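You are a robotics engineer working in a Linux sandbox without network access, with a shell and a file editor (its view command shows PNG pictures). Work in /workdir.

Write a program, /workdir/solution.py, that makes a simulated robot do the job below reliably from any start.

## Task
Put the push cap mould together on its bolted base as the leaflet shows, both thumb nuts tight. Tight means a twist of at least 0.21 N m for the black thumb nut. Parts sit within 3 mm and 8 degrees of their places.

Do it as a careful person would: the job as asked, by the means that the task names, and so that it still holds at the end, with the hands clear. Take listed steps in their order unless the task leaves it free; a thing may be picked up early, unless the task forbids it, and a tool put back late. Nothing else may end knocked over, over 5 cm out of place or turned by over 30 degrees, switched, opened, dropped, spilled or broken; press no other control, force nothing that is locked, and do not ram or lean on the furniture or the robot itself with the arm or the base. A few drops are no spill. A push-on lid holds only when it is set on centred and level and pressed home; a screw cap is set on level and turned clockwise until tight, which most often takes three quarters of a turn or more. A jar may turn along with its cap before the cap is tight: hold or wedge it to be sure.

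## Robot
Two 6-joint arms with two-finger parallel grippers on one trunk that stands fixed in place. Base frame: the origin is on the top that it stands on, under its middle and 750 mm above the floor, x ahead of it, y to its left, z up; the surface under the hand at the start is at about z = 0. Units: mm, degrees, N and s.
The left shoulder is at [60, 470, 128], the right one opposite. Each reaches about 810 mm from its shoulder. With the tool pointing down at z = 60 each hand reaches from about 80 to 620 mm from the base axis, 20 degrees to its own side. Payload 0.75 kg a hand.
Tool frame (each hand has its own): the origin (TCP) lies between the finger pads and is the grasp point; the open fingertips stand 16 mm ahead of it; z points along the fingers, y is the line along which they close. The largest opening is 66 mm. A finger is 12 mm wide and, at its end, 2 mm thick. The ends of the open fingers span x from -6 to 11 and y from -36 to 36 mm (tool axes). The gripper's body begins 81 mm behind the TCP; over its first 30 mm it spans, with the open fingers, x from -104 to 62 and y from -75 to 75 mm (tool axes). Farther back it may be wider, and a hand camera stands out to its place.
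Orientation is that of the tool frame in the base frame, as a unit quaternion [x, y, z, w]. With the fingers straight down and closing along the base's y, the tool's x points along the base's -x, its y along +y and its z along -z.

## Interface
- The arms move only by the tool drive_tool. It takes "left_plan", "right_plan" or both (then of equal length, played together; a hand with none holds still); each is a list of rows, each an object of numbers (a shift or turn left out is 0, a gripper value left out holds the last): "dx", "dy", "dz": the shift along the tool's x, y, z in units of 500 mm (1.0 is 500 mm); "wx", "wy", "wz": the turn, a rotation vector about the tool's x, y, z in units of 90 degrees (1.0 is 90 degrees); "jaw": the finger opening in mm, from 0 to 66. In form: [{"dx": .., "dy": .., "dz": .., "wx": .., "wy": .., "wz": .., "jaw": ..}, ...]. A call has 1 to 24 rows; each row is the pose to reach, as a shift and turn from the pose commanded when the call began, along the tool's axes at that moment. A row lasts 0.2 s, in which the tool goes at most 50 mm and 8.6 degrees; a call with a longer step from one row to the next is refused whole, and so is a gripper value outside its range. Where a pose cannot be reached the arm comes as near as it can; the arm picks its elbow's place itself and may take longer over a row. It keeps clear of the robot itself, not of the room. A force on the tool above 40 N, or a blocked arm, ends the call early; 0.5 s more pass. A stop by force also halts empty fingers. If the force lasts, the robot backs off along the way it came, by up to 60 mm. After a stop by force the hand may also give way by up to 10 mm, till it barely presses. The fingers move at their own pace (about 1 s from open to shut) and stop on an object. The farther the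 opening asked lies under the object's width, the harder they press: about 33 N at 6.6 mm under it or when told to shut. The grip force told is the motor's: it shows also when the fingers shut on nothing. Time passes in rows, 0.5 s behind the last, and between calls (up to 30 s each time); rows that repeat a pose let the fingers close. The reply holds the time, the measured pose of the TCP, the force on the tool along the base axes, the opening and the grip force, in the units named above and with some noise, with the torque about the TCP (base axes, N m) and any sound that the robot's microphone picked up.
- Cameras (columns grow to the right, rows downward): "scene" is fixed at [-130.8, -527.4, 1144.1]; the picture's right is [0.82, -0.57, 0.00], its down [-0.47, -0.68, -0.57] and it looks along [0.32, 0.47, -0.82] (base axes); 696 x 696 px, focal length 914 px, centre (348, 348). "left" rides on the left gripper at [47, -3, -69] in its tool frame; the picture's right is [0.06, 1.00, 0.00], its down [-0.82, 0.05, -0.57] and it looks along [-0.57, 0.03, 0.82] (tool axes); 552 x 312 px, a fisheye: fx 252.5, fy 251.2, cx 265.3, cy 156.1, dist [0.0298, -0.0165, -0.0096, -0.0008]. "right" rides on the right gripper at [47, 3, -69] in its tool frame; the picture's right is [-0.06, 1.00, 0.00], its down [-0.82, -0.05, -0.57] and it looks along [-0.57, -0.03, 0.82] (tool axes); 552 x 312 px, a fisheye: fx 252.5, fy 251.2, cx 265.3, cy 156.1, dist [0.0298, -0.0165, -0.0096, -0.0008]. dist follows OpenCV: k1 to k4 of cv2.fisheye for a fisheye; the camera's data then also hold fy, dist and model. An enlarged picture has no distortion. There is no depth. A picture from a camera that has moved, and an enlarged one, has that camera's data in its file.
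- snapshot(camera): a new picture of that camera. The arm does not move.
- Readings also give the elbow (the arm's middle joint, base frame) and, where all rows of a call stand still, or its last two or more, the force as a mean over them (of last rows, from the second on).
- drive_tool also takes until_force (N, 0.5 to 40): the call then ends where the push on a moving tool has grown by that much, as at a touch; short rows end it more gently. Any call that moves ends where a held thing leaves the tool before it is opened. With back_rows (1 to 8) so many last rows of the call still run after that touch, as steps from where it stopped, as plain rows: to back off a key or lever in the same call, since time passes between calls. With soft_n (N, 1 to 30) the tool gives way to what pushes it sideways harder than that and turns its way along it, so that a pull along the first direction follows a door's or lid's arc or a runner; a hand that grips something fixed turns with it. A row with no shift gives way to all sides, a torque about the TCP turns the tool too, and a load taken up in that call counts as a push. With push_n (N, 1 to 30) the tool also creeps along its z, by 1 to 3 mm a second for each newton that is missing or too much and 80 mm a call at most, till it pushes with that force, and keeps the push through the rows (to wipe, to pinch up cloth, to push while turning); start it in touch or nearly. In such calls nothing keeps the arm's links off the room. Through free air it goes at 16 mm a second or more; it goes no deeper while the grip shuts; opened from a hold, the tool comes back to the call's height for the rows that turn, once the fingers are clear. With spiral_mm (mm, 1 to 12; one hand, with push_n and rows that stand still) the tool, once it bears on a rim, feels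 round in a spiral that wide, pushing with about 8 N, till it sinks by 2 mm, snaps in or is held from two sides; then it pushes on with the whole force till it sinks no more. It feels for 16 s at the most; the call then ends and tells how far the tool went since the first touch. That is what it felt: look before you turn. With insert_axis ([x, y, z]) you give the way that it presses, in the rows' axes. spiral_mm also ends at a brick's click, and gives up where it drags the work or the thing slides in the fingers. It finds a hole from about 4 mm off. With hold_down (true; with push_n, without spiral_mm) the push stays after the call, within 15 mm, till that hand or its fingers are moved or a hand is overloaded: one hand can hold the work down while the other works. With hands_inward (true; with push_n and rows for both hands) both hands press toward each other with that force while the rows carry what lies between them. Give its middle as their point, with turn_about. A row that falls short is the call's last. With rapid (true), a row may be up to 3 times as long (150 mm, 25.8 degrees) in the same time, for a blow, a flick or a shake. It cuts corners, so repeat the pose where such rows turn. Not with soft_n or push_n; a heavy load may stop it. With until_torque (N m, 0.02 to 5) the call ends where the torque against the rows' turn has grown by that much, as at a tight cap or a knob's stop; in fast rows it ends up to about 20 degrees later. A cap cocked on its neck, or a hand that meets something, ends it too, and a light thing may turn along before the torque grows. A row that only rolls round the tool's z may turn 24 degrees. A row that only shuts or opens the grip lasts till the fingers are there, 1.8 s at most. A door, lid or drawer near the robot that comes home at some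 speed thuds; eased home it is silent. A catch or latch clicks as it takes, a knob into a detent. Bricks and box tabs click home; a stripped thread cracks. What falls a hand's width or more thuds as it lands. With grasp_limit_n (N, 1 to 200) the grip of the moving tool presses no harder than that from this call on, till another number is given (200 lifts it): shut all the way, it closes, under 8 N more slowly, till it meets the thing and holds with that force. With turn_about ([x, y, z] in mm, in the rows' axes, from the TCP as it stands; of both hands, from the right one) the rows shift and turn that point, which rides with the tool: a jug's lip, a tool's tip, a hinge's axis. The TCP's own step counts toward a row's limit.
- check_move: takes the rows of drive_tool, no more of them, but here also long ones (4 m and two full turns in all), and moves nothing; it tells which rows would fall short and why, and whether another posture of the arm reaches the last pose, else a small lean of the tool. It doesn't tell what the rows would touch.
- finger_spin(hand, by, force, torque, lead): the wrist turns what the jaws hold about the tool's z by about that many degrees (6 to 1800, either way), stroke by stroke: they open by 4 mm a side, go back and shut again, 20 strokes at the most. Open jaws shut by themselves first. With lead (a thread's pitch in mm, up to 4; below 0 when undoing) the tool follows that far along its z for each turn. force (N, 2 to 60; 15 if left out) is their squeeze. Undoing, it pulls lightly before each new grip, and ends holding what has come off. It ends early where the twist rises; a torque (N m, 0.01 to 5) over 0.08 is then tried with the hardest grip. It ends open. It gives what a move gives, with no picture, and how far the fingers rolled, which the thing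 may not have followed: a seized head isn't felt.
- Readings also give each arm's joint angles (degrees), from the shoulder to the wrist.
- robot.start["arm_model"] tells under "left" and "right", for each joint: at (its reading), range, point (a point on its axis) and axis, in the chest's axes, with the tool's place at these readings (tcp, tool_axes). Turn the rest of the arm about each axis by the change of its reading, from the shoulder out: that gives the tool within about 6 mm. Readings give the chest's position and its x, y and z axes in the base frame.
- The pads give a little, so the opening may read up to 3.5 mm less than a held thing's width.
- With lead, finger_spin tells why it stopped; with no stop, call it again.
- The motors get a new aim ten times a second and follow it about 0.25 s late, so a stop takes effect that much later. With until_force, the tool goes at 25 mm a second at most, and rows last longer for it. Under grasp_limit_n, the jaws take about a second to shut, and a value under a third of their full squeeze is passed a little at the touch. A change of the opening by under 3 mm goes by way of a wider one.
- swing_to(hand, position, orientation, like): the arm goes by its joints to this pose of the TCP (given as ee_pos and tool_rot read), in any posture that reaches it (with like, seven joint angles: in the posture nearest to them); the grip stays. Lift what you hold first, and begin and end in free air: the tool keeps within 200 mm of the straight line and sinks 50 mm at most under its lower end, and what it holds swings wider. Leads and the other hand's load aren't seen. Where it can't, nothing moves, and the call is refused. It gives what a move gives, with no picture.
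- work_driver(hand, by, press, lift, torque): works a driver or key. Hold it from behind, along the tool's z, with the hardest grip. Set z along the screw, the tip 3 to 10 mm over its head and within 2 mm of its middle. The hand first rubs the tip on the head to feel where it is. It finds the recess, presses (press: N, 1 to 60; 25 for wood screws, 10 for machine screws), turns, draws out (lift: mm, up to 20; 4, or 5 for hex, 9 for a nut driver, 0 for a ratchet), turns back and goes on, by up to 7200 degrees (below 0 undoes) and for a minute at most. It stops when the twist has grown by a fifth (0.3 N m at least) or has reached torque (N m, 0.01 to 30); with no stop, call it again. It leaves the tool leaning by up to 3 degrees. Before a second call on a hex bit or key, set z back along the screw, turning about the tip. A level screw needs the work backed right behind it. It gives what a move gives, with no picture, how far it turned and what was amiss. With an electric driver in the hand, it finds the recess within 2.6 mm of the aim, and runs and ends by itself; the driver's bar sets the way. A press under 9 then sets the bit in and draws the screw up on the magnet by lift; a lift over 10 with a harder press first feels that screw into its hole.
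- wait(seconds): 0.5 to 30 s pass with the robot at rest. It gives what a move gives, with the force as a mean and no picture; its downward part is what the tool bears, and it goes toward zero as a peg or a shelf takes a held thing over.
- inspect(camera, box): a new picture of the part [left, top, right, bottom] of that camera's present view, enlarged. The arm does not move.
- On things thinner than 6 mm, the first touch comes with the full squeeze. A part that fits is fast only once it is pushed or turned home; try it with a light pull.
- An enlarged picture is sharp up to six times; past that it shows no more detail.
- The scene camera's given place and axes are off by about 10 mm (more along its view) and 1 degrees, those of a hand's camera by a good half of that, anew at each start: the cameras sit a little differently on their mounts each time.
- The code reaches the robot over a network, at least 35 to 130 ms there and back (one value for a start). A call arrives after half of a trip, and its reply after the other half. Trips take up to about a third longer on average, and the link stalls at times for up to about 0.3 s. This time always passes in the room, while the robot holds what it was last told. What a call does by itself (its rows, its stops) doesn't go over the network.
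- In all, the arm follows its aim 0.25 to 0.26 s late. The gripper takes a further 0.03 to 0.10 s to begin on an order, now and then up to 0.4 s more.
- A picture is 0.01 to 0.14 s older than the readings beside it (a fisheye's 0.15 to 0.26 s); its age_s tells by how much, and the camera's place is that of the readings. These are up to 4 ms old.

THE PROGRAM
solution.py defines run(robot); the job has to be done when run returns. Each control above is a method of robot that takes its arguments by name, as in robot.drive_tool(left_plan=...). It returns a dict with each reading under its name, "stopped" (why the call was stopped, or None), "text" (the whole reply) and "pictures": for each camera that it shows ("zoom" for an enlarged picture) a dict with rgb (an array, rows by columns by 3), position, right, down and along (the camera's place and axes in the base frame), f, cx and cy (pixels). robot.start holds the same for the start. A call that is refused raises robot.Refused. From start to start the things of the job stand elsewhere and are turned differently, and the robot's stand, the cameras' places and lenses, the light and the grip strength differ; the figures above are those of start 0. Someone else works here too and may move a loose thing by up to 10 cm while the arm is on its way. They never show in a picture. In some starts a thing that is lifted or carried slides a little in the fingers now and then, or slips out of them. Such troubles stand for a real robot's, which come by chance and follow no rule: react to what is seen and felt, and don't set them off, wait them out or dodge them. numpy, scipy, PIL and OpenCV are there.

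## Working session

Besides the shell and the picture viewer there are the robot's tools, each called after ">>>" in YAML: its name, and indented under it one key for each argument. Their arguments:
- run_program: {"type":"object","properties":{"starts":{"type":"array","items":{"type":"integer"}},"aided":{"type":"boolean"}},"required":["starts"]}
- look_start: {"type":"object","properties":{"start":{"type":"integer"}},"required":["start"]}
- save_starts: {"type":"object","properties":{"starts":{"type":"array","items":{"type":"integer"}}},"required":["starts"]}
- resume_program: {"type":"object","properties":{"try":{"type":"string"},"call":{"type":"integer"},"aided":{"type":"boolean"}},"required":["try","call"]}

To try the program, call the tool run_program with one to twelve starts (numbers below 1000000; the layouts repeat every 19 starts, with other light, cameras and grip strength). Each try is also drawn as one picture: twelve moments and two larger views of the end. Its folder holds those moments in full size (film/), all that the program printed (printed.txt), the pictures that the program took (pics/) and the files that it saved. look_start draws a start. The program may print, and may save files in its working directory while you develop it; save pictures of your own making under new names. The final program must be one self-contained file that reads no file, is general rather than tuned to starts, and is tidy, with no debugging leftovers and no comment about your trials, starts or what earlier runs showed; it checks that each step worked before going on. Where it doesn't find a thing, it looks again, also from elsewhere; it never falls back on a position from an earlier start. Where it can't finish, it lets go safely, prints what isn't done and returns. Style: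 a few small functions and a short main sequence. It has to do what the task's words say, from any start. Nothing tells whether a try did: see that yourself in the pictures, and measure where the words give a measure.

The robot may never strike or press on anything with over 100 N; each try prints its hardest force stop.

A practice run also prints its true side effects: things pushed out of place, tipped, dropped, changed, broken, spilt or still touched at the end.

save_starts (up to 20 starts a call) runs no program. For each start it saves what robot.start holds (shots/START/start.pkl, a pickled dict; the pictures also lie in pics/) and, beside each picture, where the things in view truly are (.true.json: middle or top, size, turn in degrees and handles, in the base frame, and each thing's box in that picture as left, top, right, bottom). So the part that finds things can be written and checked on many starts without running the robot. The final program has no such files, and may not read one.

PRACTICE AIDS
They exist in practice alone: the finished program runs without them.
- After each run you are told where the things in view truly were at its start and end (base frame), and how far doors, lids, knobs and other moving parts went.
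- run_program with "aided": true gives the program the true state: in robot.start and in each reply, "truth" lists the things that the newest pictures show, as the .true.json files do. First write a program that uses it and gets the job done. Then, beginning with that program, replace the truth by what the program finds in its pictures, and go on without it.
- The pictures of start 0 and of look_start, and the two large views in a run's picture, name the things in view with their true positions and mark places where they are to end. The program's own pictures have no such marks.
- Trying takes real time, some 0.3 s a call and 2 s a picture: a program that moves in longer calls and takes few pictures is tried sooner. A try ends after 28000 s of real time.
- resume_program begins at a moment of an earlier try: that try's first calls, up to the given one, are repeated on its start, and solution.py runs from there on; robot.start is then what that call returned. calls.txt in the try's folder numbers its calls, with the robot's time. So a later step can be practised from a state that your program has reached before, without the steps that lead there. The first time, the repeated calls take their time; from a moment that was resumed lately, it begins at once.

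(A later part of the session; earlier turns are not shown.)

```bash
cd /workdir && ls runs | tail -8 && grep -E "PLAN|SETBACK|STOCK" runs/034_*/log.txt | cut -c1-220 | head -80
```

```text
033_start86
033_start87
033_start90
033_start93
033_start94
034_start11
034_start18
034_start9
runs/034_start11/log.txt:STOCK 22 [] ner plate [336. 312.] t0 0.89; ore plate [393. 480.] t0 0.85; pper core [209. -72.] t0 0.83; ed buffer [228. 348.] t0 0.83; ed buffer [ 94. 300.] t0 0.80; thumb nut [ 358. -184.] t0 0
runs/034_start11/log.txt:STOCK 1 ['black thumb nut'] ector pin [ 478. -147.] t0 0.42;
runs/034_start11/log.txt:STOCK 1 ['black thumb nut'] ector pin [ 478. -147.] t0 0.42;
runs/034_start11/log.txt:STOCK 1 ['black thumb nut'] ector pin [ 478. -147.] t0 0.42;
runs/034_start11/log.txt:STOCK 1 ['black thumb nut'] ector pin [ 478. -147.] t0 0.42;
runs/034_start11/log.txt:STOCK 1 ['black thumb nut'] ector pin [ 478. -147.] t0 0.42;
runs/034_start11/log.txt:STOCK 1 ['black thumb nut'] ector pin [ 478. -147.] t0 0.42;
runs/034_start11/log.txt:STOCK 1 ['black thumb nut'] ector pin [ 478. -147.] t0 0.42;
runs/034_start11/log.txt:STOCK 1 ['black thumb nut'] ector pin [ 478. -147.] t0 0.42;
runs/034_start11/log.txt:STOCK 1 ['black thumb nut'] ector pin [ 478. -147.] t0 0.42;
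runs/034_start11/log.txt:STOCK 1 ['black thumb nut'] ector pin [ 478. -147.] t0 0.42;
runs/034_start11/log.txt:STOCK 1 ['black thumb nut'] ector pin [ 478. -147.] t0 0.42;
runs/034_start11/log.txt:STOCK 1 ['black thumb nut'] ector pin [ 478. -147.] t0 0.42;
runs/034_start11/log.txt:STOCK 1 ['black thumb nut'] ector pin [ 478. -147.] t0 0.42;
runs/034_start11/log.txt:STOCK 1 ['black thumb nut'] ector pin [ 478. -147.] t0 0.42;
runs/034_start11/log.txt:STOCK 1 ['black thumb nut'] ector pin [ 478. -147.] t0 0.42;
runs/034_start11/log.txt:STOCK 1 ['black thumb nut'] ector pin [ 478. -147.] t0 0.42;
runs/034_start11/log.txt:STOCK 1 ['black thumb nut'] ector pin [ 478. -147.] t0 0.42;
runs/034_start11/log.txt:STOCK 1 ['black thumb nut'] ector pin [ 478. -147.] t0 0.42;
runs/034_start11/log.txt:STOCK 1 ['black thumb nut'] ector pin [ 478. -147.] t0 0.42;
runs/034_start11/log.txt:STOCK 1 ['black thumb nut'] ector pin [ 478. -147.] t0 0.42;
runs/034_start11/log.txt:STOCK 1 ['black thumb nut'] ector pin [ 478. -147.] t0 0.42;
runs/034_start11/log.txt:STOCK 1 ['black thumb nut'] ector pin [ 478. -147.] t0 0.42;
runs/034_start11/log.txt:STOCK 1 ['black thumb nut'] ector pin [ 478. -147.] t0 0.42;
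runs/034_start11/log.txt:STOCK 1 [] thumb nut [492. 582.] t90 0.45;
runs/034_start11/log.txt:PLAN black thumb nut [492. 582.  14.] tilt 90 left c26.8 lean40
runs/034_start11/log.txt:SETBACK #129 part 1 stopped in row 13 (left hand): the force on the tool passed its limit at 52 N (the readings are from after the stop); the commanded pose is now the measured one
runs/034_start11/log.txt:STOCK 1 ['black thumb nut'] ector pin [ 478. -147.] t0 0.42;
runs/034_start11/log.txt:STOCK 1 ['black thumb nut'] ector pin [ 478. -147.] t0 0.42;
runs/034_start11/log.txt:STOCK 1 ['black thumb nut'] ector pin [ 478. -147.] t0 0.42;
runs/034_start11/log.txt:STOCK 1 ['black thumb nut'] ector pin [ 478. -147.] t0 0.42;
runs/034_start11/log.txt:STOCK 1 ['black thumb nut'] ector pin [ 478. -147.] t0 0.42;
runs/034_start11/log.txt:STOCK 1 ['black thumb nut'] ector pin [ 478. -147.] t0 0.42;
runs/034_start11/log.txt:STOCK 1 [] thumb nut [507. 580.] t90 0.53;
runs/034_start11/log.txt:PLAN black thumb nut [507. 580.  14.] tilt 90 left c27.3 lean-48
runs/034_start11/log.txt:SETBACK #148 part 1 stopped in row 11 (left hand): the force on the tool passed its limit at 57 N (the readings are from after the stop); the commanded pose is now the measured one
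runs/034_start11/log.txt:STOCK 1 ['black thumb nut'] ector pin [ 478. -147.] t0 0.42;
runs/034_start11/log.txt:STOCK 1 ['black thumb nut'] ector pin [ 478. -147.] t0 0.42;
runs/034_start11/log.txt:STOCK 1 [] thumb nut [525. 600.] t90 0.75;
runs/034_start11/log.txt:PLAN black thumb nut [525. 600.  14.] tilt 90 left c2.5 lean40
runs/034_start11/log.txt:SETBACK #160 part 1 the black thumb nut is not where it was
runs/034_start11/log.txt:STOCK 1 ['black thumb nut'] ector pin [ 478. -147.] t0 0.42;
runs/034_start11/log.txt:STOCK 1 ['black thumb nut'] ector pin [ 478. -147.] t0 0.42;
runs/034_start11/log.txt:STOCK 1 [] thumb nut [507. 597.] t90 0.61;
runs/034_start11/log.txt:PLAN black thumb nut [507. 597.  14.] tilt 90 left c2.1 lean40
runs/034_start11/log.txt:SETBACK #172 part 1 the black thumb nut is not where it was
runs/034_start11/log.txt:STOCK 1 ['black thumb nut'] ector pin [ 478. -147.] t0 0.42;
runs/034_start11/log.txt:STOCK 1 ['black thumb nut'] ector pin [ 478. -147.] t0 0.42;
runs/034_start11/log.txt:STOCK 1 ['black thumb nut'] ector pin [ 478. -147.] t0 0.42;
runs/034_start11/log.txt:STOCK 1 ['black thumb nut'] ector pin [ 478. -147.] t0 0.42;
runs/034_start11/log.txt:STOCK 1 ['black thumb nut'] ector pin [ 478. -147.] t0 0.42;
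runs/034_start11/log.txt:STOCK 1 ['black thumb nut'] ector pin [ 478. -147.] t0 0.42;
runs/034_start11/log.txt:STOCK 1 [] thumb nut [509. 581.] t90 0.40;
runs/034_start11/log.txt:PLAN black thumb nut [509. 581.  14.] tilt 90 left c27.9 lean40
runs/034_start11/log.txt:SETBACK #191 part 1 stopped in row 12 (left hand): the force on the tool passed its limit at 50 N (the readings are from after the stop); the commanded pose is now the measured one
runs/034_start18/log.txt:STOCK 22 [] ner plate [332. 138.] t0 0.90; ed buffer [404. 269.] t0 0.87; pper core [ 155. -253.] t0 0.85; ed buffer [185. 185.] t0 0.85; thumb nut [209. -36.] t0 0.83; pper core [ 385. -421.] t0
runs/034_start18/log.txt:STOCK 1 ['black thumb nut'] ector pin [ 476. -245.] t0 0.45;
runs/034_start18/log.txt:STOCK 1 ['black thumb nut'] ector pin [ 476. -245.] t0 0.45;
runs/034_start18/log.txt:STOCK 1 ['black thumb nut'] ector pin [ 476. -245.] t0 0.45;
runs/034_start18/log.txt:STOCK 1 ['black thumb nut'] ector pin [ 476. -245.] t0 0.45;
runs/034_start18/log.txt:STOCK 1 ['black thumb nut'] ector pin [ 476. -245.] t0 0.45;
runs/034_start18/log.txt:STOCK 1 ['black thumb nut'] ector pin [ 476. -245.] t0 0.45;
runs/034_start18/log.txt:STOCK 1 ['black thumb nut'] ector pin [ 476. -245.] t0 0.45;
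runs/034_start18/log.txt:STOCK 1 ['black thumb nut'] ector pin [ 476. -245.] t0 0.45;
runs/034_start18/log.txt:STOCK 1 ['black thumb nut'] ector pin [ 476. -245.] t0 0.45;
runs/034_start18/log.txt:STOCK 1 ['black thumb nut'] ector pin [ 476. -245.] t0 0.45;
runs/034_start18/log.txt:STOCK 1 ['black thumb nut'] ector pin [ 476. -245.] t0 0.45;
runs/034_start18/log.txt:STOCK 1 ['black thumb nut'] ector pin [ 476. -245.] t0 0.45;
runs/034_start18/log.txt:STOCK 1 ['black thumb nut'] ector pin [ 476. -245.] t0 0.45;
runs/034_start18/log.txt:STOCK 1 ['black thumb nut'] ector pin [ 476. -245.] t0 0.45;
runs/034_start18/log.txt:STOCK 1 ['black thumb nut'] ector pin [ 476. -245.] t0 0.45;
runs/034_start18/log.txt:STOCK 1 ['black thumb nut'] ector pin [ 476. -245.] t0 0.45;
runs/034_start18/log.txt:STOCK 1 ['black thumb nut'] ector pin [ 476. -245.] t0 0.45;
runs/034_start18/log.txt:STOCK 1 ['black thumb nut'] ector pin [ 476. -245.] t0 0.45;
runs/034_start18/log.txt:STOCK 1 ['black thumb nut'] ector pin [ 476. -245.] t0 0.45;
runs/034_start18/log.txt:STOCK 1 ['black thumb nut'] ector pin [ 476. -245.] t0 0.45;
runs/034_start18/log.txt:STOCK 1 ['black thumb nut'] ector pin [ 476. -245.] t0 0.45;
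runs/034_start18/log.txt:STOCK 1 ['black thumb nut'] ector pin [ 476. -245.] t0 0.45;
runs/034_start18/log.txt:STOCK 1 ['black thumb nut'] ector pin [ 476. -245.] t0 0.45;
runs/034_start18/log.txt:STOCK 1 ['black thumb nut'] ector pin [ 476. -245.] t0 0.45;
```

```bash
cd /workdir && wc -l src/*.py && cat build.sh && cat x5.py && cat x1.py
```

```text
  159 src/a_geom.py
  108 src/b_parts.py
  207 src/c_view.py
  231 src/d_arm.py
  138 src/e_bench.py
  136 src/f_scout.py
  118 src/g_plan.py
  303 src/h_fit.py
 1400 total
#!/bin/sh
# build.sh [experiment.py]: with an argument, a development build; without, the final program
cd /workdir
if [ -n "$1" ]; then cat src/*.py devwrap.py "$1" > solution.py; else cat src/*.py > solution.py; fi
python3 -c "import solution; print('ok', len(open('solution.py').readlines()))"
# a third nut is wanted: all search rounds are run, and whatever is adopted is a phantom
@guarded
def run(robot):
    f=Fitter(robot); f.persist(f.survey); kind=NUT
    others=f.bench.stock(kind); stock=f.bench.stock; f.bench.wanted[kind]=1; f.bench.stock=lambda k:[t for t in stock(k) if t not in others]
    try: f.persist(f.deliver,kind,f.bench.base@upright(64,0,112))
    except Defeat as e: print(e)
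    f.persist(f.withdraw)
run=guarded(run)
```

```bash
cd /workdir && grep -E "PLAN|SETBACK" runs/034_start18/log.txt runs/034_start9/log.txt | cut -c1-200; cat src/a_geom.py src/b_parts.py
```

```text
runs/034_start18/log.txt:PLAN black thumb nut [ 533. -283.   14.] tilt 90 right c13.4 lean90
runs/034_start18/log.txt:SETBACK #175 part 1 the black thumb nut is not where it was
runs/034_start18/log.txt:PLAN black thumb nut [ 462. -839.   14.] tilt 90 right c2.2 lean40
runs/034_start18/log.txt:SETBACK #209 part 1 stopped in row 5 (right hand): the force on the tool passed its limit at 46 N (the readings are from after the stop); the commanded pose is now the measure
runs/034_start18/log.txt:PLAN black thumb nut [331. 640.  14.] tilt 90 left c3.5 lean-48
runs/034_start18/log.txt:SETBACK #274 part 1 the black thumb nut is not where it was
runs/034_start18/log.txt:PLAN black thumb nut [346. 651.  14.] tilt 90 left c13.5 lean90
runs/034_start18/log.txt:SETBACK #280 part 1 the black thumb nut is not where it was
runs/034_start18/log.txt:PLAN black thumb nut [482. 426.  14.] tilt 90 left c27.0 lean40
runs/034_start18/log.txt:SETBACK #286 part 1 stopped in row 13 (left hand): the force on the tool passed its limit at 51 N (the readings are from after the stop); the commanded pose is now the measure
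runs/034_start18/log.txt:PLAN black thumb nut [362. 646.  14.] tilt 90 left c6.0 lean-48
runs/034_start18/log.txt:SETBACK #296 part 1 the black thumb nut is not where it was
runs/034_start18/log.txt:PLAN black thumb nut [377. 665.  14.] tilt 90 left c13.8 lean90
runs/034_start18/log.txt:SETBACK #303 part 1 the black thumb nut is not where it was
runs/034_start18/log.txt:PLAN black thumb nut [373. 668.  14.] tilt 90 left c14.0 lean90
runs/034_start18/log.txt:SETBACK #317 part 1 the black thumb nut is not where it was
runs/034_start9/log.txt:PLAN black thumb nut [101. -23.  14.] tilt 90 right c24.3 lean40
runs/034_start9/log.txt:SETBACK #77 part 1 the black thumb nut is not where it was
runs/034_start9/log.txt:PLAN black thumb nut [120. -23.  14.] tilt 90 left c24.5 lean40
runs/034_start9/log.txt:SETBACK #94 part 1 the left arm fell short
runs/034_start9/log.txt:PLAN black thumb nut [120. -23.  14.] tilt 90 left c24.5 lean40
runs/034_start9/log.txt:SETBACK #97 part 1 the left arm fell short
runs/034_start9/log.txt:SETBACK #99 part 1 the left arm fell short
runs/034_start9/log.txt:PLAN black thumb nut [120. -23.  14.] tilt 90 left c24.5 lean40
runs/034_start9/log.txt:SETBACK #102 part 1 the left arm fell short
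runs/034_start9/log.txt:PLAN black thumb nut [120. -23.  14.] tilt 90 left c24.5 lean40
runs/034_start9/log.txt:SETBACK #105 part 1 the left arm fell short
runs/034_start9/log.txt:PLAN black thumb nut [120. -23.  14.] tilt 90 left c24.5 lean40
runs/034_start9/log.txt:SETBACK #108 part 1 the left arm fell short
runs/034_start9/log.txt:SETBACK #110 part 1 the left arm fell short
runs/034_start9/log.txt:PLAN black thumb nut [120. -23.  14.] tilt 90 left c24.5 lean40
runs/034_start9/log.txt:SETBACK #113 part 1 the left arm fell short
runs/034_start9/log.txt:PLAN black thumb nut [120. -23.  14.] tilt 90 left c24.5 lean40
runs/034_start9/log.txt:SETBACK #116 part 1 the left arm fell short
runs/034_start9/log.txt:PLAN black thumb nut [120. -23.  14.] tilt 90 left c24.5 lean40
runs/034_start9/log.txt:SETBACK #119 part 1 the left arm fell short
runs/034_start9/log.txt:SETBACK #121 part 1 the left arm fell short
runs/034_start9/log.txt:PLAN black thumb nut [120. -23.  14.] tilt 90 left c24.5 lean40
runs/034_start9/log.txt:SETBACK #124 part 1 the left arm fell short
runs/034_start9/log.txt:SETBACK #126 part 1 the left arm fell short
runs/034_start9/log.txt:PLAN black thumb nut [120. -23.  14.] tilt 90 left c24.5 lean40
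runs/034_start9/log.txt:SETBACK #129 part 1 the left arm fell short
runs/034_start9/log.txt:PLAN black thumb nut [120. -23.  14.] tilt 90 left c24.5 lean40
runs/034_start9/log.txt:SETBACK #132 part 1 the left arm fell short
"""Puts the push cap mould together. The hand cameras measure every pose by fitting shape models to edges."""
import contextlib
import copy
import functools
import itertools
from dataclasses import dataclass

import cv2
import numpy as np
from scipy import fft
from scipy.optimize import least_squares
from scipy.spatial.transform import Rotation

inv, norm = np.linalg.inv, np.linalg.norm


# ---------------------------------------------------------------- poses (4 x 4 matrices; mm and degrees)

def pose(at=(0, 0, 0), turn=(0, 0, 0)):
    T = np.eye(4)
    T[:3, :3], T[:3, 3] = cv2.Rodrigues(np.radians(np.array(turn, float)))[0], at
    return T


def frame(at, rotation):
    return pose(at, rotation.as_rotvec(degrees=True))


def upright(x, y, z=0, yaw=0):
    return pose((x, y, z), (0, 0, yaw))


def raised(T, by):
    return pose((0, 0, by)) @ T


def apply(T, points):
    return np.asarray(points, float) @ T[:3, :3].T + T[:3, 3]


def turn_of(T):
    return Rotation.from_matrix(T[:3, :3]).as_rotvec(degrees=True)


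def yaw_of(T):
    return np.degrees(np.arctan2(T[1, 0], T[0, 0]))


def tilt_of(T):
    return np.degrees(np.arccos(T[2, 2].clip(-1, 1)))


def nudged(T, by):
    """T shifted by by[:3] and turned about its own origin by by[3:]."""
    out = pose(turn=by[3:]) @ T
    out[:3, 3] = T[:3, 3] + by[:3]
    return out


def gap(A, B):
    """The nudge that takes B to A."""
    return np.r_[A[:3, 3] - B[:3, 3], turn_of(A @ inv(B))]


def swing(a, b):
    """The shortest turn from direction a to direction b."""
    axis = np.cross(a, b)
    return axis / (norm(axis) + 1e-12) * np.degrees(np.arctan2(norm(axis), np.dot(a, b)))


# ---------------------------------------------------------------- shapes

def quad(x0, x1, y0, y1, z):
    return [(x0, y0, z), (x1, y0, z), (x1, y1, z), (x0, y1, z)]


def box(x0, x1, y0, y1, z0, z1):
    return quad(x0, x1, y0, y1, z0) + quad(x0, x1, y0, y1, z1)


def slab(length, width, height, bevel=.45):
    x, y = length / 2, width / 2
    return quad(-x, x, -y, y, 0) + quad(bevel - x, x - bevel, bevel - y, y - bevel, height)


def pair(x, *rest):
    return [(x, *rest), (-x, *rest)]


def line(a, b, step):
    a, along = np.array(a, float), np.subtract(b, a)
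    n = max(1, int(norm(along) / step))
    return np.c_[a + np.outer((np.arange(n) + .5) / n, along), np.tile(along / norm(along), (n, 1))]


def ring(x, y, r, z, step):
    a = np.linspace(0, 2 * np.pi, max(10, int(6.3 * r / step)), endpoint=False)
    return np.c_[x + r * np.cos(a), y + r * np.sin(a), z + 0 * a, -np.sin(a), np.cos(a), 0 * a]


def faces(corners):
    """Outward normals and offsets of a block's six faces."""
    c = corners[np.array([(0, 1, 2, 3), (4, 5, 6, 7), (0, 1, 5, 4), (1, 2, 6, 5), (2, 3, 7, 6), (3, 0, 4, 7)])]
    n = np.cross(c[:, 2] - c[:, 0], c[:, 3] - c[:, 1])
    n *= (np.sign((n * (c.mean(1) - corners.mean(0))).sum(1)) / norm(n, axis=1))[:, None]
    return n, (n * c.mean(1)).sum(1)


def corners_of(shape, T):
    return apply(T, np.vstack(shape.hulls()))


class Shape:
    """Convex blocks (8 corners), upright rods (x, y, r, z0, z1, top's r) and the rims of holes (x, y, r, z)."""

    def __init__(self, blocks=(), rods=(), rims=()):
        self.blocks, self.rods, self.rims = [np.array(b, float) for b in blocks], list(rods), list(rims)
        self.faces = [faces(b) for b in self.blocks]

    def joined(self, other, x, y, z):
        return Shape(self.blocks + [b + (x, y, z) for b in other.blocks],
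                     self.rods + [np.add(r, (x, y, 0, z, z, 0)) for r in other.rods],
                     self.rims + [np.add(r, (x, y, 0, z)) for r in other.rims])

    def hulls(self):
        """The corners of each solid."""
        return self.blocks + [np.vstack([ring(x, y, r, z, 5)[:, :3] for z in ends]) for x, y, r, *ends, _ in self.rods]

    def outline(self, eye, step):
        """Points on the edges and silhouettes for this eye, and the edges' directions there."""
        out = [line(c[i], c[j], step) for c in self.blocks for k in range(4)
               for i, j in ((k, (k + 1) % 4), (k + 4, (k + 1) % 4 + 4), (k, k + 4))]
        out += [ring(*rim, step) for rim in self.rims]
        for x, y, r, z0, z1, top in self.rods:
            out += [ring(x, y, r, z0, step), ring(x, y, top, z1, step)]
            away = np.hypot(eye[0] - x, eye[1] - y)
            if away > r and z1 - z0 > 5:
                for a in np.arctan2(eye[1] - y, eye[0] - x) + np.arccos(r / away) * np.array([1, -1]):
                    foot = x + r * np.cos(a), y + r * np.sin(a)
                    out.append(line((*foot, z0), (*foot, z1 - r + top), step))
        return np.hsplit(np.vstack(out), 2)

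    def hides(self, points, eye, grow=-.1):
        ray = eye - points + 1e-7
        hidden = np.zeros(len(points), bool)
        for n, offset in self.faces:
            rate = ray @ n.T
            t = (offset + grow - points @ n.T) / rate
            hidden |= np.where(rate < 0, t, 0).max(1).clip(0) < np.where(rate > 0, t, 1).min(1).clip(None, 1)
        flat = (ray[:, :2] ** 2).sum(1)
        for x, y, r, z0, z1, _ in self.rods:
            off = points[:, :2] - (x, y)
            mid = -(off * ray[:, :2]).sum(1) / flat
            half = np.sqrt((mid ** 2 - ((off ** 2).sum(1) - (r + grow) ** 2) / flat).clip(0))
            t = (np.array([[z0 - grow], [z1 + grow]]) - points[:, 2]) / ray[:, 2]
            hidden |= np.maximum(mid - half, t.min(0)).clip(0) < np.minimum(mid + half, t.max(0)).clip(None, 1)
        return hidden


# ---------------------------------------------------------------- the mould and the hand

@dataclass(eq=False)
class Kind:
    name: str
    colour: tuple           # of its top face, in middling light
    shape: Shape
    height: float           # of its top face
    width: float = 0        # between the fingers
    grip: float = 0         # height of the fingertips above its foot
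    seats: tuple = ()       # along the base
    level: float = 0        # of its foot above the table, once seated
    entries: tuple = ()     # heights above the seat at which it meets something that guides it
    tilts: tuple = ()       # of its axis, as it may lie after a fall
    thread: float = 0       # the last stretch to its seat, which it goes by being turned

    @property
    def round(self):
        return not self.shape.blocks

    def rests(self):
        """The poses in which it may rest on the table with its middle over the origin; the upright one first."""
        poses = [pose(turn=(tilt, 0, 0)) @ pose((0, 0, -self.height / 2)) for tilt in (0, *self.tilts)]
        return [raised(T, -corners_of(self.shape, T)[:, 2].min()) for T in poses]

    def face(self):
        """Points on its top face."""
        if self.round:
            bore = sum(rim[2] for rim in self.shape.rims[:1])
            return ring(0, 0, (bore + self.shape.rods[-1][5]) / 2, self.height, 3)[:, :3]
        a, b, c, d = self.shape.blocks[0][4:] * (.93, .8, 1)
        return np.vstack([line(a, b, 8), line(c, d, 8)])[:, :3]


def plate(length, height, rims):
    return Shape([slab(length, 56, height)], rims=[(x, 0, r, height) for x, r in rims]), height, 56


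def turned(bore, *stages):
    height = stages[-1][2]
    return Shape((), [(0, 0, *stage) for stage in stages], [(0, 0, bore, z) for z in (0, height) if bore]), height


BASE = Kind("base", (170, 160, 155),
            Shape([slab(209, 82.4, 16, 0)],
                  pair(64, 0, 5.9, 16, 103.8, 4.45) + pair(64, 0, 4, 103.8, 122, 3) + pair(43, 0, 2.9, 16, 41.6, 1.6)
                  + pair(94.2, 30, 4.6, 16, 20.4, 4.6) + pair(94.2, -30, 4.6, 16, 20.4, 4.6)), 16)
RACK = Kind("rack", (254, 248, 238), Shape([slab(170, 36, 24, 0)], pair(74.5, 0, 5.2, 24, 26.5, 5.2),
                                           [(x, 0, 7.1, 24) for x in (-50, 0, 50)]), 24)
PIN = Kind("ejector pin", (190, 182, 174), *turned(0, (6.5, 0, 5, 6.2), (4, 5, 69.6, 2.85)),
           8, 47, (-27, 27), 22, (6,), (92,))
NUT = Kind("black thumb nut", (78, 73, 72), *turned(4.4, (9, 0, 4, 9), (14, 4, 15, 13.3)),
           28, 2, (-64, 64), 105, (10,), (90, 180), 7.5)
STEPS = (
    Kind("black ejector plate", (78, 73, 72), *plate(100, 12, pair(43, 4.1) + pair(27, 7.7)),
         2.5, (0,), 16, (26,)),
    PIN,
    Kind("blue retainer plate", (85, 130, 190), *plate(100, 10, pair(43, 4.1) + pair(27, 5.2)),
         1.8, (0,), 28, (63, 14)),
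    Kind("red buffer", (235, 92, 72), *turned(4.7, (10, 0, 22, 10)),
         20, 6, (-27, 27), 38, (53,), (90,)),
    Kind("grey spacer", (106, 100, 95), *turned(6.6, (12.5, 0, 45, 12.45)),
         25, 26, (-64, 64), 16, (106, 88), (90,)),
    Kind("silver core plate", (248, 235, 222), *plate(160, 16, pair(64, 7.1) + pair(27, 16.2)),
         2.5, (0,), 61, (61, 43, 30)),
    Kind("copper core", (200, 112, 66), *turned(4.55, (15, 0, 8, 15), (11, 8, 22, 9.05)),
         22, 10, (-27, 27), 69, (22, 8), (107, 180)),
    Kind("gold cavity plate", (222, 178, 100), *plate(160, 20, pair(64, 9.9) + [(0, 6.6)]),
         3, (0,), 77, (45, 14)),
    Kind("brass guide bush", (215, 158, 50), *turned(6.35, (9, 0, 18, 9), (12, 18, 26, 12)),
         24, 19.5, (-64, 64), 79, (43, 25, 18), (80.5, 180)),
    Kind("steel sprue bush", (213, 203, 192), *turned(5.7, (6, 0, 19, 6), (11, 19, 30, 11), (10.9, 30, 31, 10)),
         22, 21, (0,), 78, (19,), (75, 90, 180)),
    NUT,
)
PINCH = np.array([3, 0, 10])  # the middle of the fingertips, in the tool's axes


def fingers(opening):
    y = opening / 2
    finger = np.array(quad(-1.6, 8.4, y - .2, y + 1.3, 16) + quad(-36.5, 26.7, y + 9.7, y + 45.2, -79))
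    return Shape([finger, finger * (1, -1, 1)])


@functools.cache
def hand_points(opening):
    """Points all over the fingers and the undersides of the rail and the two cameras."""
    bodies = [box(-38, 30, -75, 75, -81, -111), box(33, 59, -15, 15, -61, -111),
              [(-106, -26, -90), (-50, -26, -108), (-50, 26, -108), (-106, 26, -90)] + quad(-112, -50, -26, 26, -140)]
    lines = [line(a, b, 6) for c in fingers(opening).blocks + Shape(bodies).blocks
             for i, j, k, m in ((0, 1, 3, 2), (0, 1, 4, 5), (1, 2, 5, 6), (2, 3, 6, 7), (3, 0, 7, 4))
             for a, b in zip(np.linspace(c[i], c[j], 8), np.linspace(c[k], c[m], 8))]
    return np.vstack([points[:, :3] for points in lines] + fingers(opening).blocks)


def pointing(lean=0):
    """The tool pointing down, leant about the line along which its fingers close."""
    return pose(turn=(0, 180 + lean, 0))


def grasp(kind, lean, aside=-3):
    """The tool's pose as seen from a part that it holds; the pads lie a little aside of the tool's axis."""
    tilt = np.radians(min(abs(lean), 90))
    return pose((0, 0, kind.grip + 5 * (np.cos(tilt) + np.sin(tilt)))) @ pointing(lean) @ pose((aside, 0, -11))
```

```bash
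cd /workdir && cat src/c_view.py src/d_arm.py
```

```text
# ---------------------------------------------------------------- pictures

def camera_pose(picture):
    return frame(picture["position"], Rotation.from_matrix(np.c_[picture["right"], picture["down"], picture["along"]]))


def sample(image, uv):
    flat = uv.reshape(-1, 2).astype("f4")
    grid = np.vstack([flat, np.zeros((1000 - len(flat) % 1000, 2), "f4")]).reshape(-1, 1000, 2)
    values = cv2.remap(image, grid, None, cv2.INTER_LINEAR).reshape(-1, *image.shape[2:])
    return values[:len(flat)].reshape(uv.shape[:-1] + image.shape[2:])


def is_green(colours):
    red, green, blue = np.moveaxis(colours, -1, 0)
    return (green > 1.05 * red + 2) & (green > .95 * blue)


def grain(image, blur, floor):
    """Edge directions as unit complex numbers of twice the angle; faint edges give shorter ones."""
    soft = cv2.GaussianBlur(np.log(image + 25), (0, 0), blur)
    slope = (cv2.Sobel(soft, -1, 1, 0, ksize=1) + 1j * cv2.Sobel(soft, -1, 0, 1, ksize=1)) / 2
    return (slope ** 2).sum(2) / ((abs(slope) ** 2).sum(2) + floor ** 2)


def match(spectrum, uv, normals):
    """For every shift (wrapping round) of these edge points, how well they agree with a grain's spectrum."""
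    mark = np.zeros(spectrum.shape, "c8")
    col, row = np.round(uv).astype(int).T
    np.add.at(mark, (row % mark.shape[0], col % mark.shape[1]), (normals @ (1, 1j)) ** 2 / len(uv))
    return fft.ifft2(spectrum * fft.fft2(mark).conj()).real


def in_turn(views):
    """Hands out copies, so that what is worked out from one picture is freed before the next."""
    return map(copy.copy, views)


class View:
    """An enlarged picture. T is the camera's pose, open marks the pixels that the hand does not cover."""

    def __init__(self, picture, T):
        self.T, self.rgb = T, np.asarray(picture["rgb"])
        self.f, self.centre = picture["f"], np.array([picture["cx"], picture["cy"]]) - .5
        self.open = np.pad(np.ones(np.subtract(self.rgb.shape[:2], 8), "f4"), 4)

    def image(self):
        return cv2.GaussianBlur(self.rgb.astype("f4"), (0, 0), .7)

    def grain(self):
        return grain(self.image, 1.2, .03)

    def moved(self, T):
        twin = copy.copy(self)
        twin.T, twin.open = T, self.open.copy()
        return twin

    @property
    def eye(self):
        return self.T[:3, 3]

    def project(self, points):
        p = (points - self.eye) @ self.T[:3, :3]
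        return self.centre + self.f * p[..., :2] / np.maximum(p[..., 2:], 1)

    def ray(self, uv):
        return self.T[:3, :3] @ np.r_[(uv - self.centre) / self.f, 1]

    def landing(self, uv, z):
        ray = self.ray(uv)
        return self.eye + ray * (z - self.eye[2]) / ray[2]

    def without(self, shape, T, margin=4):
        """This view with a shape masked out."""
        twin = self.moved(self.T)
        for corners in shape.hulls():
            hull = cv2.convexHull(self.project(apply(T, corners)).astype("i4"))
            cv2.fillConvexPoly(twin.open, hull, 0)
            cv2.polylines(twin.open, [hull], True, 0, 2 * margin)
        return twin

    def sees(self, points, others=()):
        seen = sample(self.open, self.project(points)) > .99
        for shape, T in others:
            seen &= ~shape.hides(apply(inv(T), points), apply(inv(T), self.eye))
        return seen

    def colours(self, points):
        return sample(self.image, self.project(points))

    def edges(self, shape, T, others=(), spacing=3):
        """The edge points that should show: their places, pixels and normals in the picture."""
        eye = apply(inv(T), self.eye)
        points, along = shape.outline(eye, spacing * norm(eye) / self.f)
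        seen = ~shape.hides(points, eye) & self.sees(apply(T, points), others)
        points, ahead = apply(T, points[seen]), apply(T, (points + .01 * along)[seen])
        uv = self.project(points)
        normals = (self.project(ahead) - uv)[:, ::-1] * (1, -1)
        return points, uv, normals / norm(normals, axis=1, keepdims=True)

    def slide(self, shape, T, reach, others=()):
        """T moved across the line of sight, by up to reach mm, to where its edges agree best."""
        _, uv, normals = self.edges(shape, T, others)
        if len(uv) < 12:
            return T
        score = fft.fftshift(match(fft.fft2(np.pad(self.grain * self.open, (0, 88))), uv, normals))
        shifts = np.moveaxis(np.indices(score.shape)[::-1], 0, 2) - np.array(score.shape[::-1]) // 2
        near = norm(shifts, axis=2) <= reach * self.f / norm(T[:3, 3] - self.eye)
        turn = swing(self.ray(uv.mean(0)), self.ray(uv.mean(0) + shifts[near][score[near].argmax()]))
        return pose(self.eye, turn) @ pose(-self.eye) @ T

    def shifted(self, shape, T, reach, others=()):
        """Like slide, for a thing that stays on the table."""
        return pose(self.landing(self.project(self.slide(shape, T, reach, others)[:3, 3]), T[2, 3]), turn_of(T))

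    def steps(self, uv, normals, reach):
        """Colour steps along each normal: their offsets in pixels and their strengths (0 to 1)."""
        offsets = np.arange(-reach - 2, reach + 3.)
        profile = sample(self.image, uv[:, None] + offsets[:, None] * normals[:, None])
        size = norm(profile[:, 2:] - profile[:, :-2], axis=2)
        a, b, c = size[:, :-2], size[:, 1:-1], size[:, 2:]
        strength = ((b > a) & (b >= c)) * b ** 2 / (b ** 2 + (.12 * profile[:, 2:-2].mean(2) + 3) ** 2)
        return offsets[2:-2] + ((c - a) / np.maximum(4 * b - 2 * a - 2 * c, 1e-6)).clip(-.5, .5), strength

    def fit(self, shape, guess, spread, others=(), reaches=(10, 5, 3)):
        """The pose that lays the shape on the picture's edges, the share found, and its information matrix."""
        T, prior = guess, np.diag(1 / np.square(spread))
        for reach in reaches:
            points, uv, normals = self.edges(shape, T, others)
            if len(uv) < 12:
                return guess, 0., np.zeros((6, 6))
            moved = [self.project(apply(nudged(T, d) @ inv(T), points)) for d in np.eye(6) / 100]
            J = 100 * ((moved - uv) * normals).sum(2).T
            offsets, strength = self.steps(uv, normals, reach)
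            change, pull = np.zeros(6), prior @ gap(T, guess)
            for width in np.geomspace(reach / 2, max(.7, reach / 8), 8):
                vote = strength * np.exp(-.5 * ((offsets - (J @ change)[:, None]) / width) ** 2)
                support = vote.sum(1)
                weight = 1 / (support + .15) / (2 * width) ** 2
                information = (J.T * weight * support) @ J
                change = np.linalg.solve(information + prior, J.T @ (weight * (vote * offsets).sum(1)) - pull)
            T = nudged(T, change)
        return T, support.clip(0, 1).mean(), information

    def agreement(self, shape, T, others=()):
        """How well (up to 1) the picture bears out each edge point of a shape, in place and in direction."""
        _, uv, normals = self.edges(shape, T, others)
        if len(uv) < 6:
            return np.zeros(1)
        offsets, strength = self.steps(uv, normals, 3)
        support = (strength * np.exp(-.5 * (offsets / max(.8, .3 * self.f / norm(T[:3, 3] - self.eye))) ** 2)).sum(1)
        col, row = np.round(uv).astype(int).T
        return support.clip(0, 1) * np.cos(np.angle(self.grain[row, col] / (normals @ (1, 1j)) ** 2))

    def proof(self, shape, T, others=()):
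        return self.agreement(shape, T, others).mean()

    def likeness(self, kind, T, others=()):
        """How much (up to 1) this looks like a thing of that kind, by its edges and its tint."""
        face = apply(T, kind.face * (1, 1, 1 if tilt_of(T) < 45 else .6))
        shown = face[self.sees(face, others)]
        if not len(shown):
            return 0.
        lit = np.outer(np.geomspace(1 / 700, 1 / 40, 40) * max(kind.colour), kind.colour).clip(0, 255)
        tint = norm(np.log((lit + 10) / (np.median(self.colours(shown), 0) + 10)), axis=1).min()
        return self.proof(kind.shape, T, others) * min(1, .4 + len(shown) / len(face)) - 1.5 * max(0, tint - .15)

    def patches(self):
        """The middles of whatever stands out from the mat and has about the size of a round part."""
        odd = cv2.medianBlur((~is_green(self.image) * self.open).astype("u1"), 3)
        for corner, size in cv2.connectedComponentsWithStats(odd)[2][1:, :4].reshape(-1, 2, 2):
            if 15 < norm(self.landing(corner, 10) - self.landing(corner + size, 10)) < 100:
                yield corner + size / 2 - .5

    def postures(self, kind, uv):
        """Every way in which a round part may rest on the table with its middle at this pixel."""
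        for rest in kind.rests:
            x, y, _ = self.landing(uv, apply(rest, (0, 0, kind.height / 2))[2])
            for yaw in range(0, 360 if abs(rest[2, 2]) < .9 else 1, 10):
                yield upright(x, y, 0, yaw) @ rest

    def search(self, kinds, cell=1.6, size=384):
        """Rough poses of whatever looks like the top face of one of these kinds standing on the table."""
        above = self.moved(pose(self.eye, (180, 0, 0)))
        above.f, middle = self.eye[2] / cell, self.landing(np.divide(self.open.shape, 2), 0)
        above.centre = above.centre + size / 2 - above.project(middle)
        rows, cols = (np.indices((size, size)) - size / 2) * cell
        source = self.project(middle + np.dstack([cols, -rows, 0 * rows]))
        shown = cv2.erode(sample(self.open, source), np.ones((5, 5)))
        spectrum = fft.fft2(grain(sample(self.image, source), .7, .04) * shown)
        for kind in kinds:
            points, along = kind.shape.outline((0, 0, 1e4), cell)
            face = abs(points[:, 2] - kind.height) < .01
            yaws = range(0, 1 if kind.round else 180, 3)
            scores = np.zeros((len(yaws), size, size), "f4")
            for score, T in zip(scores, (upright(*middle[:2], 0, yaw) for yaw in yaws)):
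                uv = above.project(apply(T, points[face])) - above.project(apply(T, (0, 0, kind.height)))
                score[:] = match(spectrum, uv, (along[face] @ T[:2, :3].T)[:, ::-1])
            best = scores.max(0)
            peaks = np.argwhere((best == cv2.dilate(best, np.ones((13, 13)))) & (best > .3))
            for row, col in sorted(peaks, key=lambda peak: -best[tuple(peak)])[:14 if kind.round else 2]:
                x, y, _ = above.landing(np.array([col, row]), kind.height)
                yield kind, upright(x, y, 0, yaws[scores[:, row, col].argmax()])


# ---------------------------------------------------------------- an arm

UPPER_ARM, FOREARM, HAND, REACH = 305.9, 300., 199.7, 588.


class Setback(Exception):
    """A step did not work."""


class Bump(Setback):
    """A hand ran against something."""


class Defeat(Exception):
    """The job cannot be finished."""


def row(T, jaw=None):
    """A shift and turn as the robot takes it."""
    values = np.r_[T[:3, 3] / 500, turn_of(T) / 90].tolist() + [jaw] * (jaw is not None)
    return dict(zip(("dx", "dy", "dz", "wx", "wy", "wz", "jaw"), values))


class Arm:
    """Works in true poses: the joints truly stand at their readings plus offsets, which the camera measures."""

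    def __init__(self, robot, side):
        self.robot, self.side, self.lens = robot, side, robot.start["pictures"][side]
        self.sign = 1 if side == "left" else -1
        self.shoulder = np.array([60., 470 * self.sign, 128])
        self.offsets, self.usual_offsets, self.held = np.zeros(6), np.zeros(6), None
        self.slack = np.array([.25, .55, .35, .03, .05, .27])
        self.note(robot.start)
        self.restart()
        self.mount = inv(self.tool) @ camera_pose(self.lens)

    def note(self, reply):
        reading = frame(reply[self.side + "_ee_pos"], Rotation.from_quat(reply[self.side + "_tool_rot"]))
        self.read, self.opening = self.joints(reading), reply[self.side + "_opening"]
        return reply

    def restart(self):
        self.heading, self.wish = np.zeros(6), self.read
        self.aim = self.place(self.read + self.lead(self.read))

    @property
    def meant(self):
        """Where the tool would be if nothing held it back."""
        return self.place(self.wish + self.offsets)

    @property
    def tool(self):
        return self.place(self.read + self.offsets)

    def wrist(self, T):
        return T[:3, 3] - HAND * T[:3, 2] - self.shoulder

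    def joints(self, T):
        wrist = self.wrist(T)
        bend = np.arccos(np.clip((wrist @ wrist - UPPER_ARM ** 2 - FOREARM ** 2) / (2 * UPPER_ARM * FOREARM), -1, 1))
        lean = np.arctan2(norm(wrist[:2]), wrist[2]) - np.angle(UPPER_ARM + FOREARM * np.exp(1j * bend))
        arm = np.degrees([np.arctan2(wrist[1], wrist[0]), lean, bend])
        R = pose(turn=(0, -arm[1] - arm[2], 0)) @ pose(turn=(0, 0, -arm[0])) @ T
        return np.r_[arm, np.degrees(np.arctan2([R[1, 2], norm(R[:2, 2]), R[2, 1]], [R[0, 2], R[2, 2], -R[2, 0]]))]

    def place(self, joints):
        T = pose(self.shoulder)
        for angle, axis, length in zip(joints, (2, 1, 1, 2, 1, 2), (0, 0, UPPER_ARM, FOREARM, 0, HAND)):
            T = T @ pose((0, 0, length), angle * np.eye(3)[axis])
        return T

    def drawn_in(self, T, radius=np.inf):
        """T, leant back till the wrist can bend so, and moved in till it is within reach and within that radius."""
        for _ in range(3):
            joints = self.joints(T)
            joints[4] -= 1.5 * max(0, joints[4] - self.offsets[4] - 123)
            T = pose(T[:3, 3], turn_of(self.place(joints)))
        x, y, z = self.wrist(T)
        share = min(1, min(radius, np.sqrt(REACH ** 2 - z ** 2)) / np.hypot(x, y))
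        return upright(x * (share - 1), y * (share - 1)) @ T

    def strain(self, T):
        """How awkward a pose is; infinite where the arm cannot take it."""
        stretch, (_, _, bend, twist, pitch, roll) = norm(self.wrist(T)), abs(self.joints(T) - self.offsets)
        if stretch > REACH or bend > 150 or twist > 70 or not 20 < pitch < 122 or roll > 165:
            return np.inf
        return max(0, stretch - 565) / 40 + (twist / 60) ** 2 + (roll / 200) ** 2

    def lead(self, joints):
        """How far the command must run ahead of the joints, against their load and their friction."""
        load = np.dot(np.sin(np.radians(np.cumsum(joints[1:3]))), (UPPER_ARM, FOREARM)) / 400 - 1
        sag = np.array([0, -.8 - 1.35 * load, -.5 - .3 * load, 0, 0, 0])
        return sag + self.heading * self.slack * (1, 1 + .55 * load, 1 + .3 * load, 1, 1, 1)

    def follow(self, route, pace=45, jaw=None, free=True):
        """Runs through these joint angles at pace mm a row, easing in and out. Free: it touches nothing."""
        route = np.vstack([self.wish + self.offsets, route])
        route = np.vstack([route[:1]] + [np.linspace(a, b, int(abs(b - a).max() / 3) + 2)[1:]
                                         for a, b in zip(route, route[1:])])
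        legs = np.array([gap(b, a) for a, b in itertools.pairwise(map(self.place, route))])
        marks = np.cumsum(np.r_[0, np.maximum(norm(legs[:, :3], axis=1) / pace, norm(legs[:, 3:], axis=1) / 7.5)])
        count = int(marks[-1] + (2.99 if pace > 20 else 1.99))
        speeds = np.minimum(np.arange(count) + .5, np.arange(count)[::-1] + .5).clip(0, 2 if pace > 20 else 1)
        stops = np.cumsum(np.r_[0, speeds]) / speeds.sum() * marks[-1]
        rows = np.array([np.interp(stops, marks, angles) for angles in route.T]).T - self.offsets
        bias, before, aims = self.joints(self.aim) - self.wish - self.lead(self.wish), self.heading, []
        self.heading = before * (np.ptp(rows, axis=0) > 1e-6)
        for a, b in itertools.pairwise(rows):
            self.heading = np.clip(self.heading + 5 * (b - a) / self.slack, -1, 1)
            aims.append(self.place(b + bias + self.lead(b)))
        self.send(aims + 2 * aims[-1:], jaw)
        self.wish = self.read if free else rows[-1]
        if pace > 20:
            self.slack *= np.exp(.05 * (self.heading - before) * ((rows[-1] - self.read) / self.slack).clip(-1, 1))

    def send(self, aims, jaw=None, **options):
        chain = [self.aim]
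        for aim in aims:
            step = gap(aim, chain[-1])
            count = int(max(norm(step[:3]) / 49, norm(step[3:]) / 8.4)) + 1
            chain += [nudged(chain[-1], step * (k + 1) / count) for k in range(count)]
        for batch in np.array_split(chain[1:], (len(chain) + 18) // 20):
            plan = [row(T, jaw) for T in inv(self.aim) @ batch]
            reply = self.note(self.robot.drive_tool(**{self.side + "_plan": plan}, **options))
            self.aim = batch[-1]
            if reply["stopped"] or "out of reach" in reply["text"]:
                self.restart()
                reason = reply["stopped"] or f"the {self.side} arm fell short"
                raise Bump(reason) if "force" in reason or "blocked" in reason else Setback(reason)

    def straight(self, start, goal):
        step = gap(goal, start)
        shares = np.linspace(0, 1, int(norm(step) / 8) + 2)[1:]
        return [self.joints(self.drawn_in(nudged(start, share * step))) for share in shares]

    def move(self, goal, pace=30, **options):
        self.follow(self.straight(self.meant, goal), pace, **options)

    def settle(self, goal, jaw=None):
        """Goes to the goal and corrects till it is roughly there."""
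        for _ in range(3):
            self.move(goal, 15, jaw=jaw)
            if norm(gap(goal, self.tool) / (1.8, 1.8, 4, .7, .7, 1.2)) < 1:
                break

    def miss(self, goal, tool=None):
        """How far the fingertips, or the foot of what they hold, are from their goal: x, y, z and yaw."""
        tip = self.held.T if self.held else pose(PINCH)
        return gap(goal @ tip, (self.tool if tool is None else tool) @ tip)[[0, 1, 2, 5]]

    def nudge(self, by, free=True):
        """Shifts that point by the shoulder and the wrist alone, which answer small orders best."""
        joints, used = self.wish + self.offsets, np.eye(6)[[3, 4, 1, 5]]
        J = 10 * np.transpose([self.miss(self.place(joints + d / 10), self.meant) for d in used])
        if by[2] == 0:
            J[2] = 0, 0, 1, 0
        self.follow([joints + np.linalg.solve(J, by) @ used], 7, free=free)

    def creep(self, goal, within=.7, yaw_within=2.):
        """Closes in on a goal a few millimetres below."""
        for _ in range(5):
            x, y, z, yaw = self.miss(goal)
            if np.hypot(x, y) < within and z > -1.5 and abs(yaw) < yaw_within:
                break
            self.nudge((.75 * x, .75 * y, .85 * max(z, -5) * (z < -1), yaw * (abs(yaw) > yaw_within)))
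            if norm(self.miss(goal) - (x, y, z, yaw)) < np.clip(-z / 8, .2, 1):
                break

    def press(self, depth, aside=(0, 0)):
        """Aims this far below where the tool is."""
        self.nudge((*aside, -self.miss(self.meant)[2] - depth, 0), free=False)

    def rock(self, radius):
        """Stirs with the wrist, in circles that widen to the radius and close again."""
        turns = np.linspace(0, 4 * np.pi, 15)
        swings = np.degrees(radius / HAND) * abs(np.sin(turns / 4)) ** .6 * np.exp(1j * turns)
        self.send([self.place(self.joints(self.aim) + (0, 0, 0, s.real, s.imag, 0)) for s in swings[1:]])

    def correct(self, seen, true, information):
        """Changes the joint offsets so that a fixed thing is seen where it truly is."""
        J = 100 * np.array([gap(self.place(self.read + self.offsets + d) @ inv(self.tool) @ seen, seen)
                            for d in np.eye(6) / 100]).T
        weight = information @ inv(np.eye(6) + np.diag([.1, .1, .1, .15, .15, .1]) ** 2 @ information)
        self.offsets = self.offsets + np.linalg.solve(J.T @ weight @ J + np.eye(6) / .4 ** 2,
                                                      J.T @ weight @ gap(true, seen))

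    def jaws(self, opening):
        self.send([self.aim], float(opening))

    def grips(self, kind):
        return -5 < self.opening - kind.width < 9

    def take(self, kind, tool):
        """Comes down over a part and shuts the fingers on it."""
        self.move(raised(tool, 2), 8)
        self.creep(tool, within=1.3)
        if self.miss(tool)[2] < -6:
            raise Setback(f"the fingers were held up on their way to the {kind.name}")
        self.jaws(0)
        if not self.grips(kind):
            raise Setback(f"the fingers missed the {kind.name}")

    def roll(self, by, first=None, last=None, **options):
        """Turns the hand about its axis, with openings to take first and last; returns the twist against it."""
        rows = [{"wz": angle / 90} for angle in np.linspace(0, by, int(abs(by) / 23) + 2)[1:].tolist()]
        if first is not None:
            rows = [{"jaw": first}, *rows, rows[-1], {**rows[-1], "jaw": last}]
        reply = self.note(self.robot.drive_tool(**{self.side + "_plan": rows}, **options))
        self.aim, self.wish = self.aim @ upright(0, 0, 0, by), self.wish + (0, 0, 0, 0, 0, by)
        if reply["stopped"]:
            self.restart()
        return np.inf if reply["stopped"] else -np.dot(reply[self.side + "_torque"], self.aim[:3, 2])

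    def look(self, points, margin=.05):
        """An enlarged picture of these points."""
        camera, lens = self.tool @ self.mount, self.lens
        seen = apply(inv(camera), points)
        flat = (seen[:, :2] / seen[:, 2:].clip(1)).clip(-1.1, 1.1)
        half = np.ptp(flat, axis=0).max() / 2 + margin
        corners = (flat.min(0) + flat.max(0)) / 2 + half * np.array([(-1, -1), (1, -1), (-1, 1), (1, 1)])
        K = np.array([[lens["f"], 0, lens["cx"]], [0, lens["fy"], lens["cy"]], [0, 0, 1]])
        u, v = cv2.fisheye.distortPoints(corners[None], K, np.array(lens["dist"]))[0].T
        size = np.array(np.shape(lens["rgb"])[1::-1])
        low = np.clip([u[::2].max(), v[:2].max()], 0, size - 40)
        high = np.clip([u[1::2].min(), v[2:].min()], low + 40, size)
        reply = self.robot.inspect(camera=self.side, box=[int(edge) for edge in (*low, *high)])
        view = View(reply["pictures"]["zoom"], camera)
        view.arm, view.read = self, self.read
        return view
```

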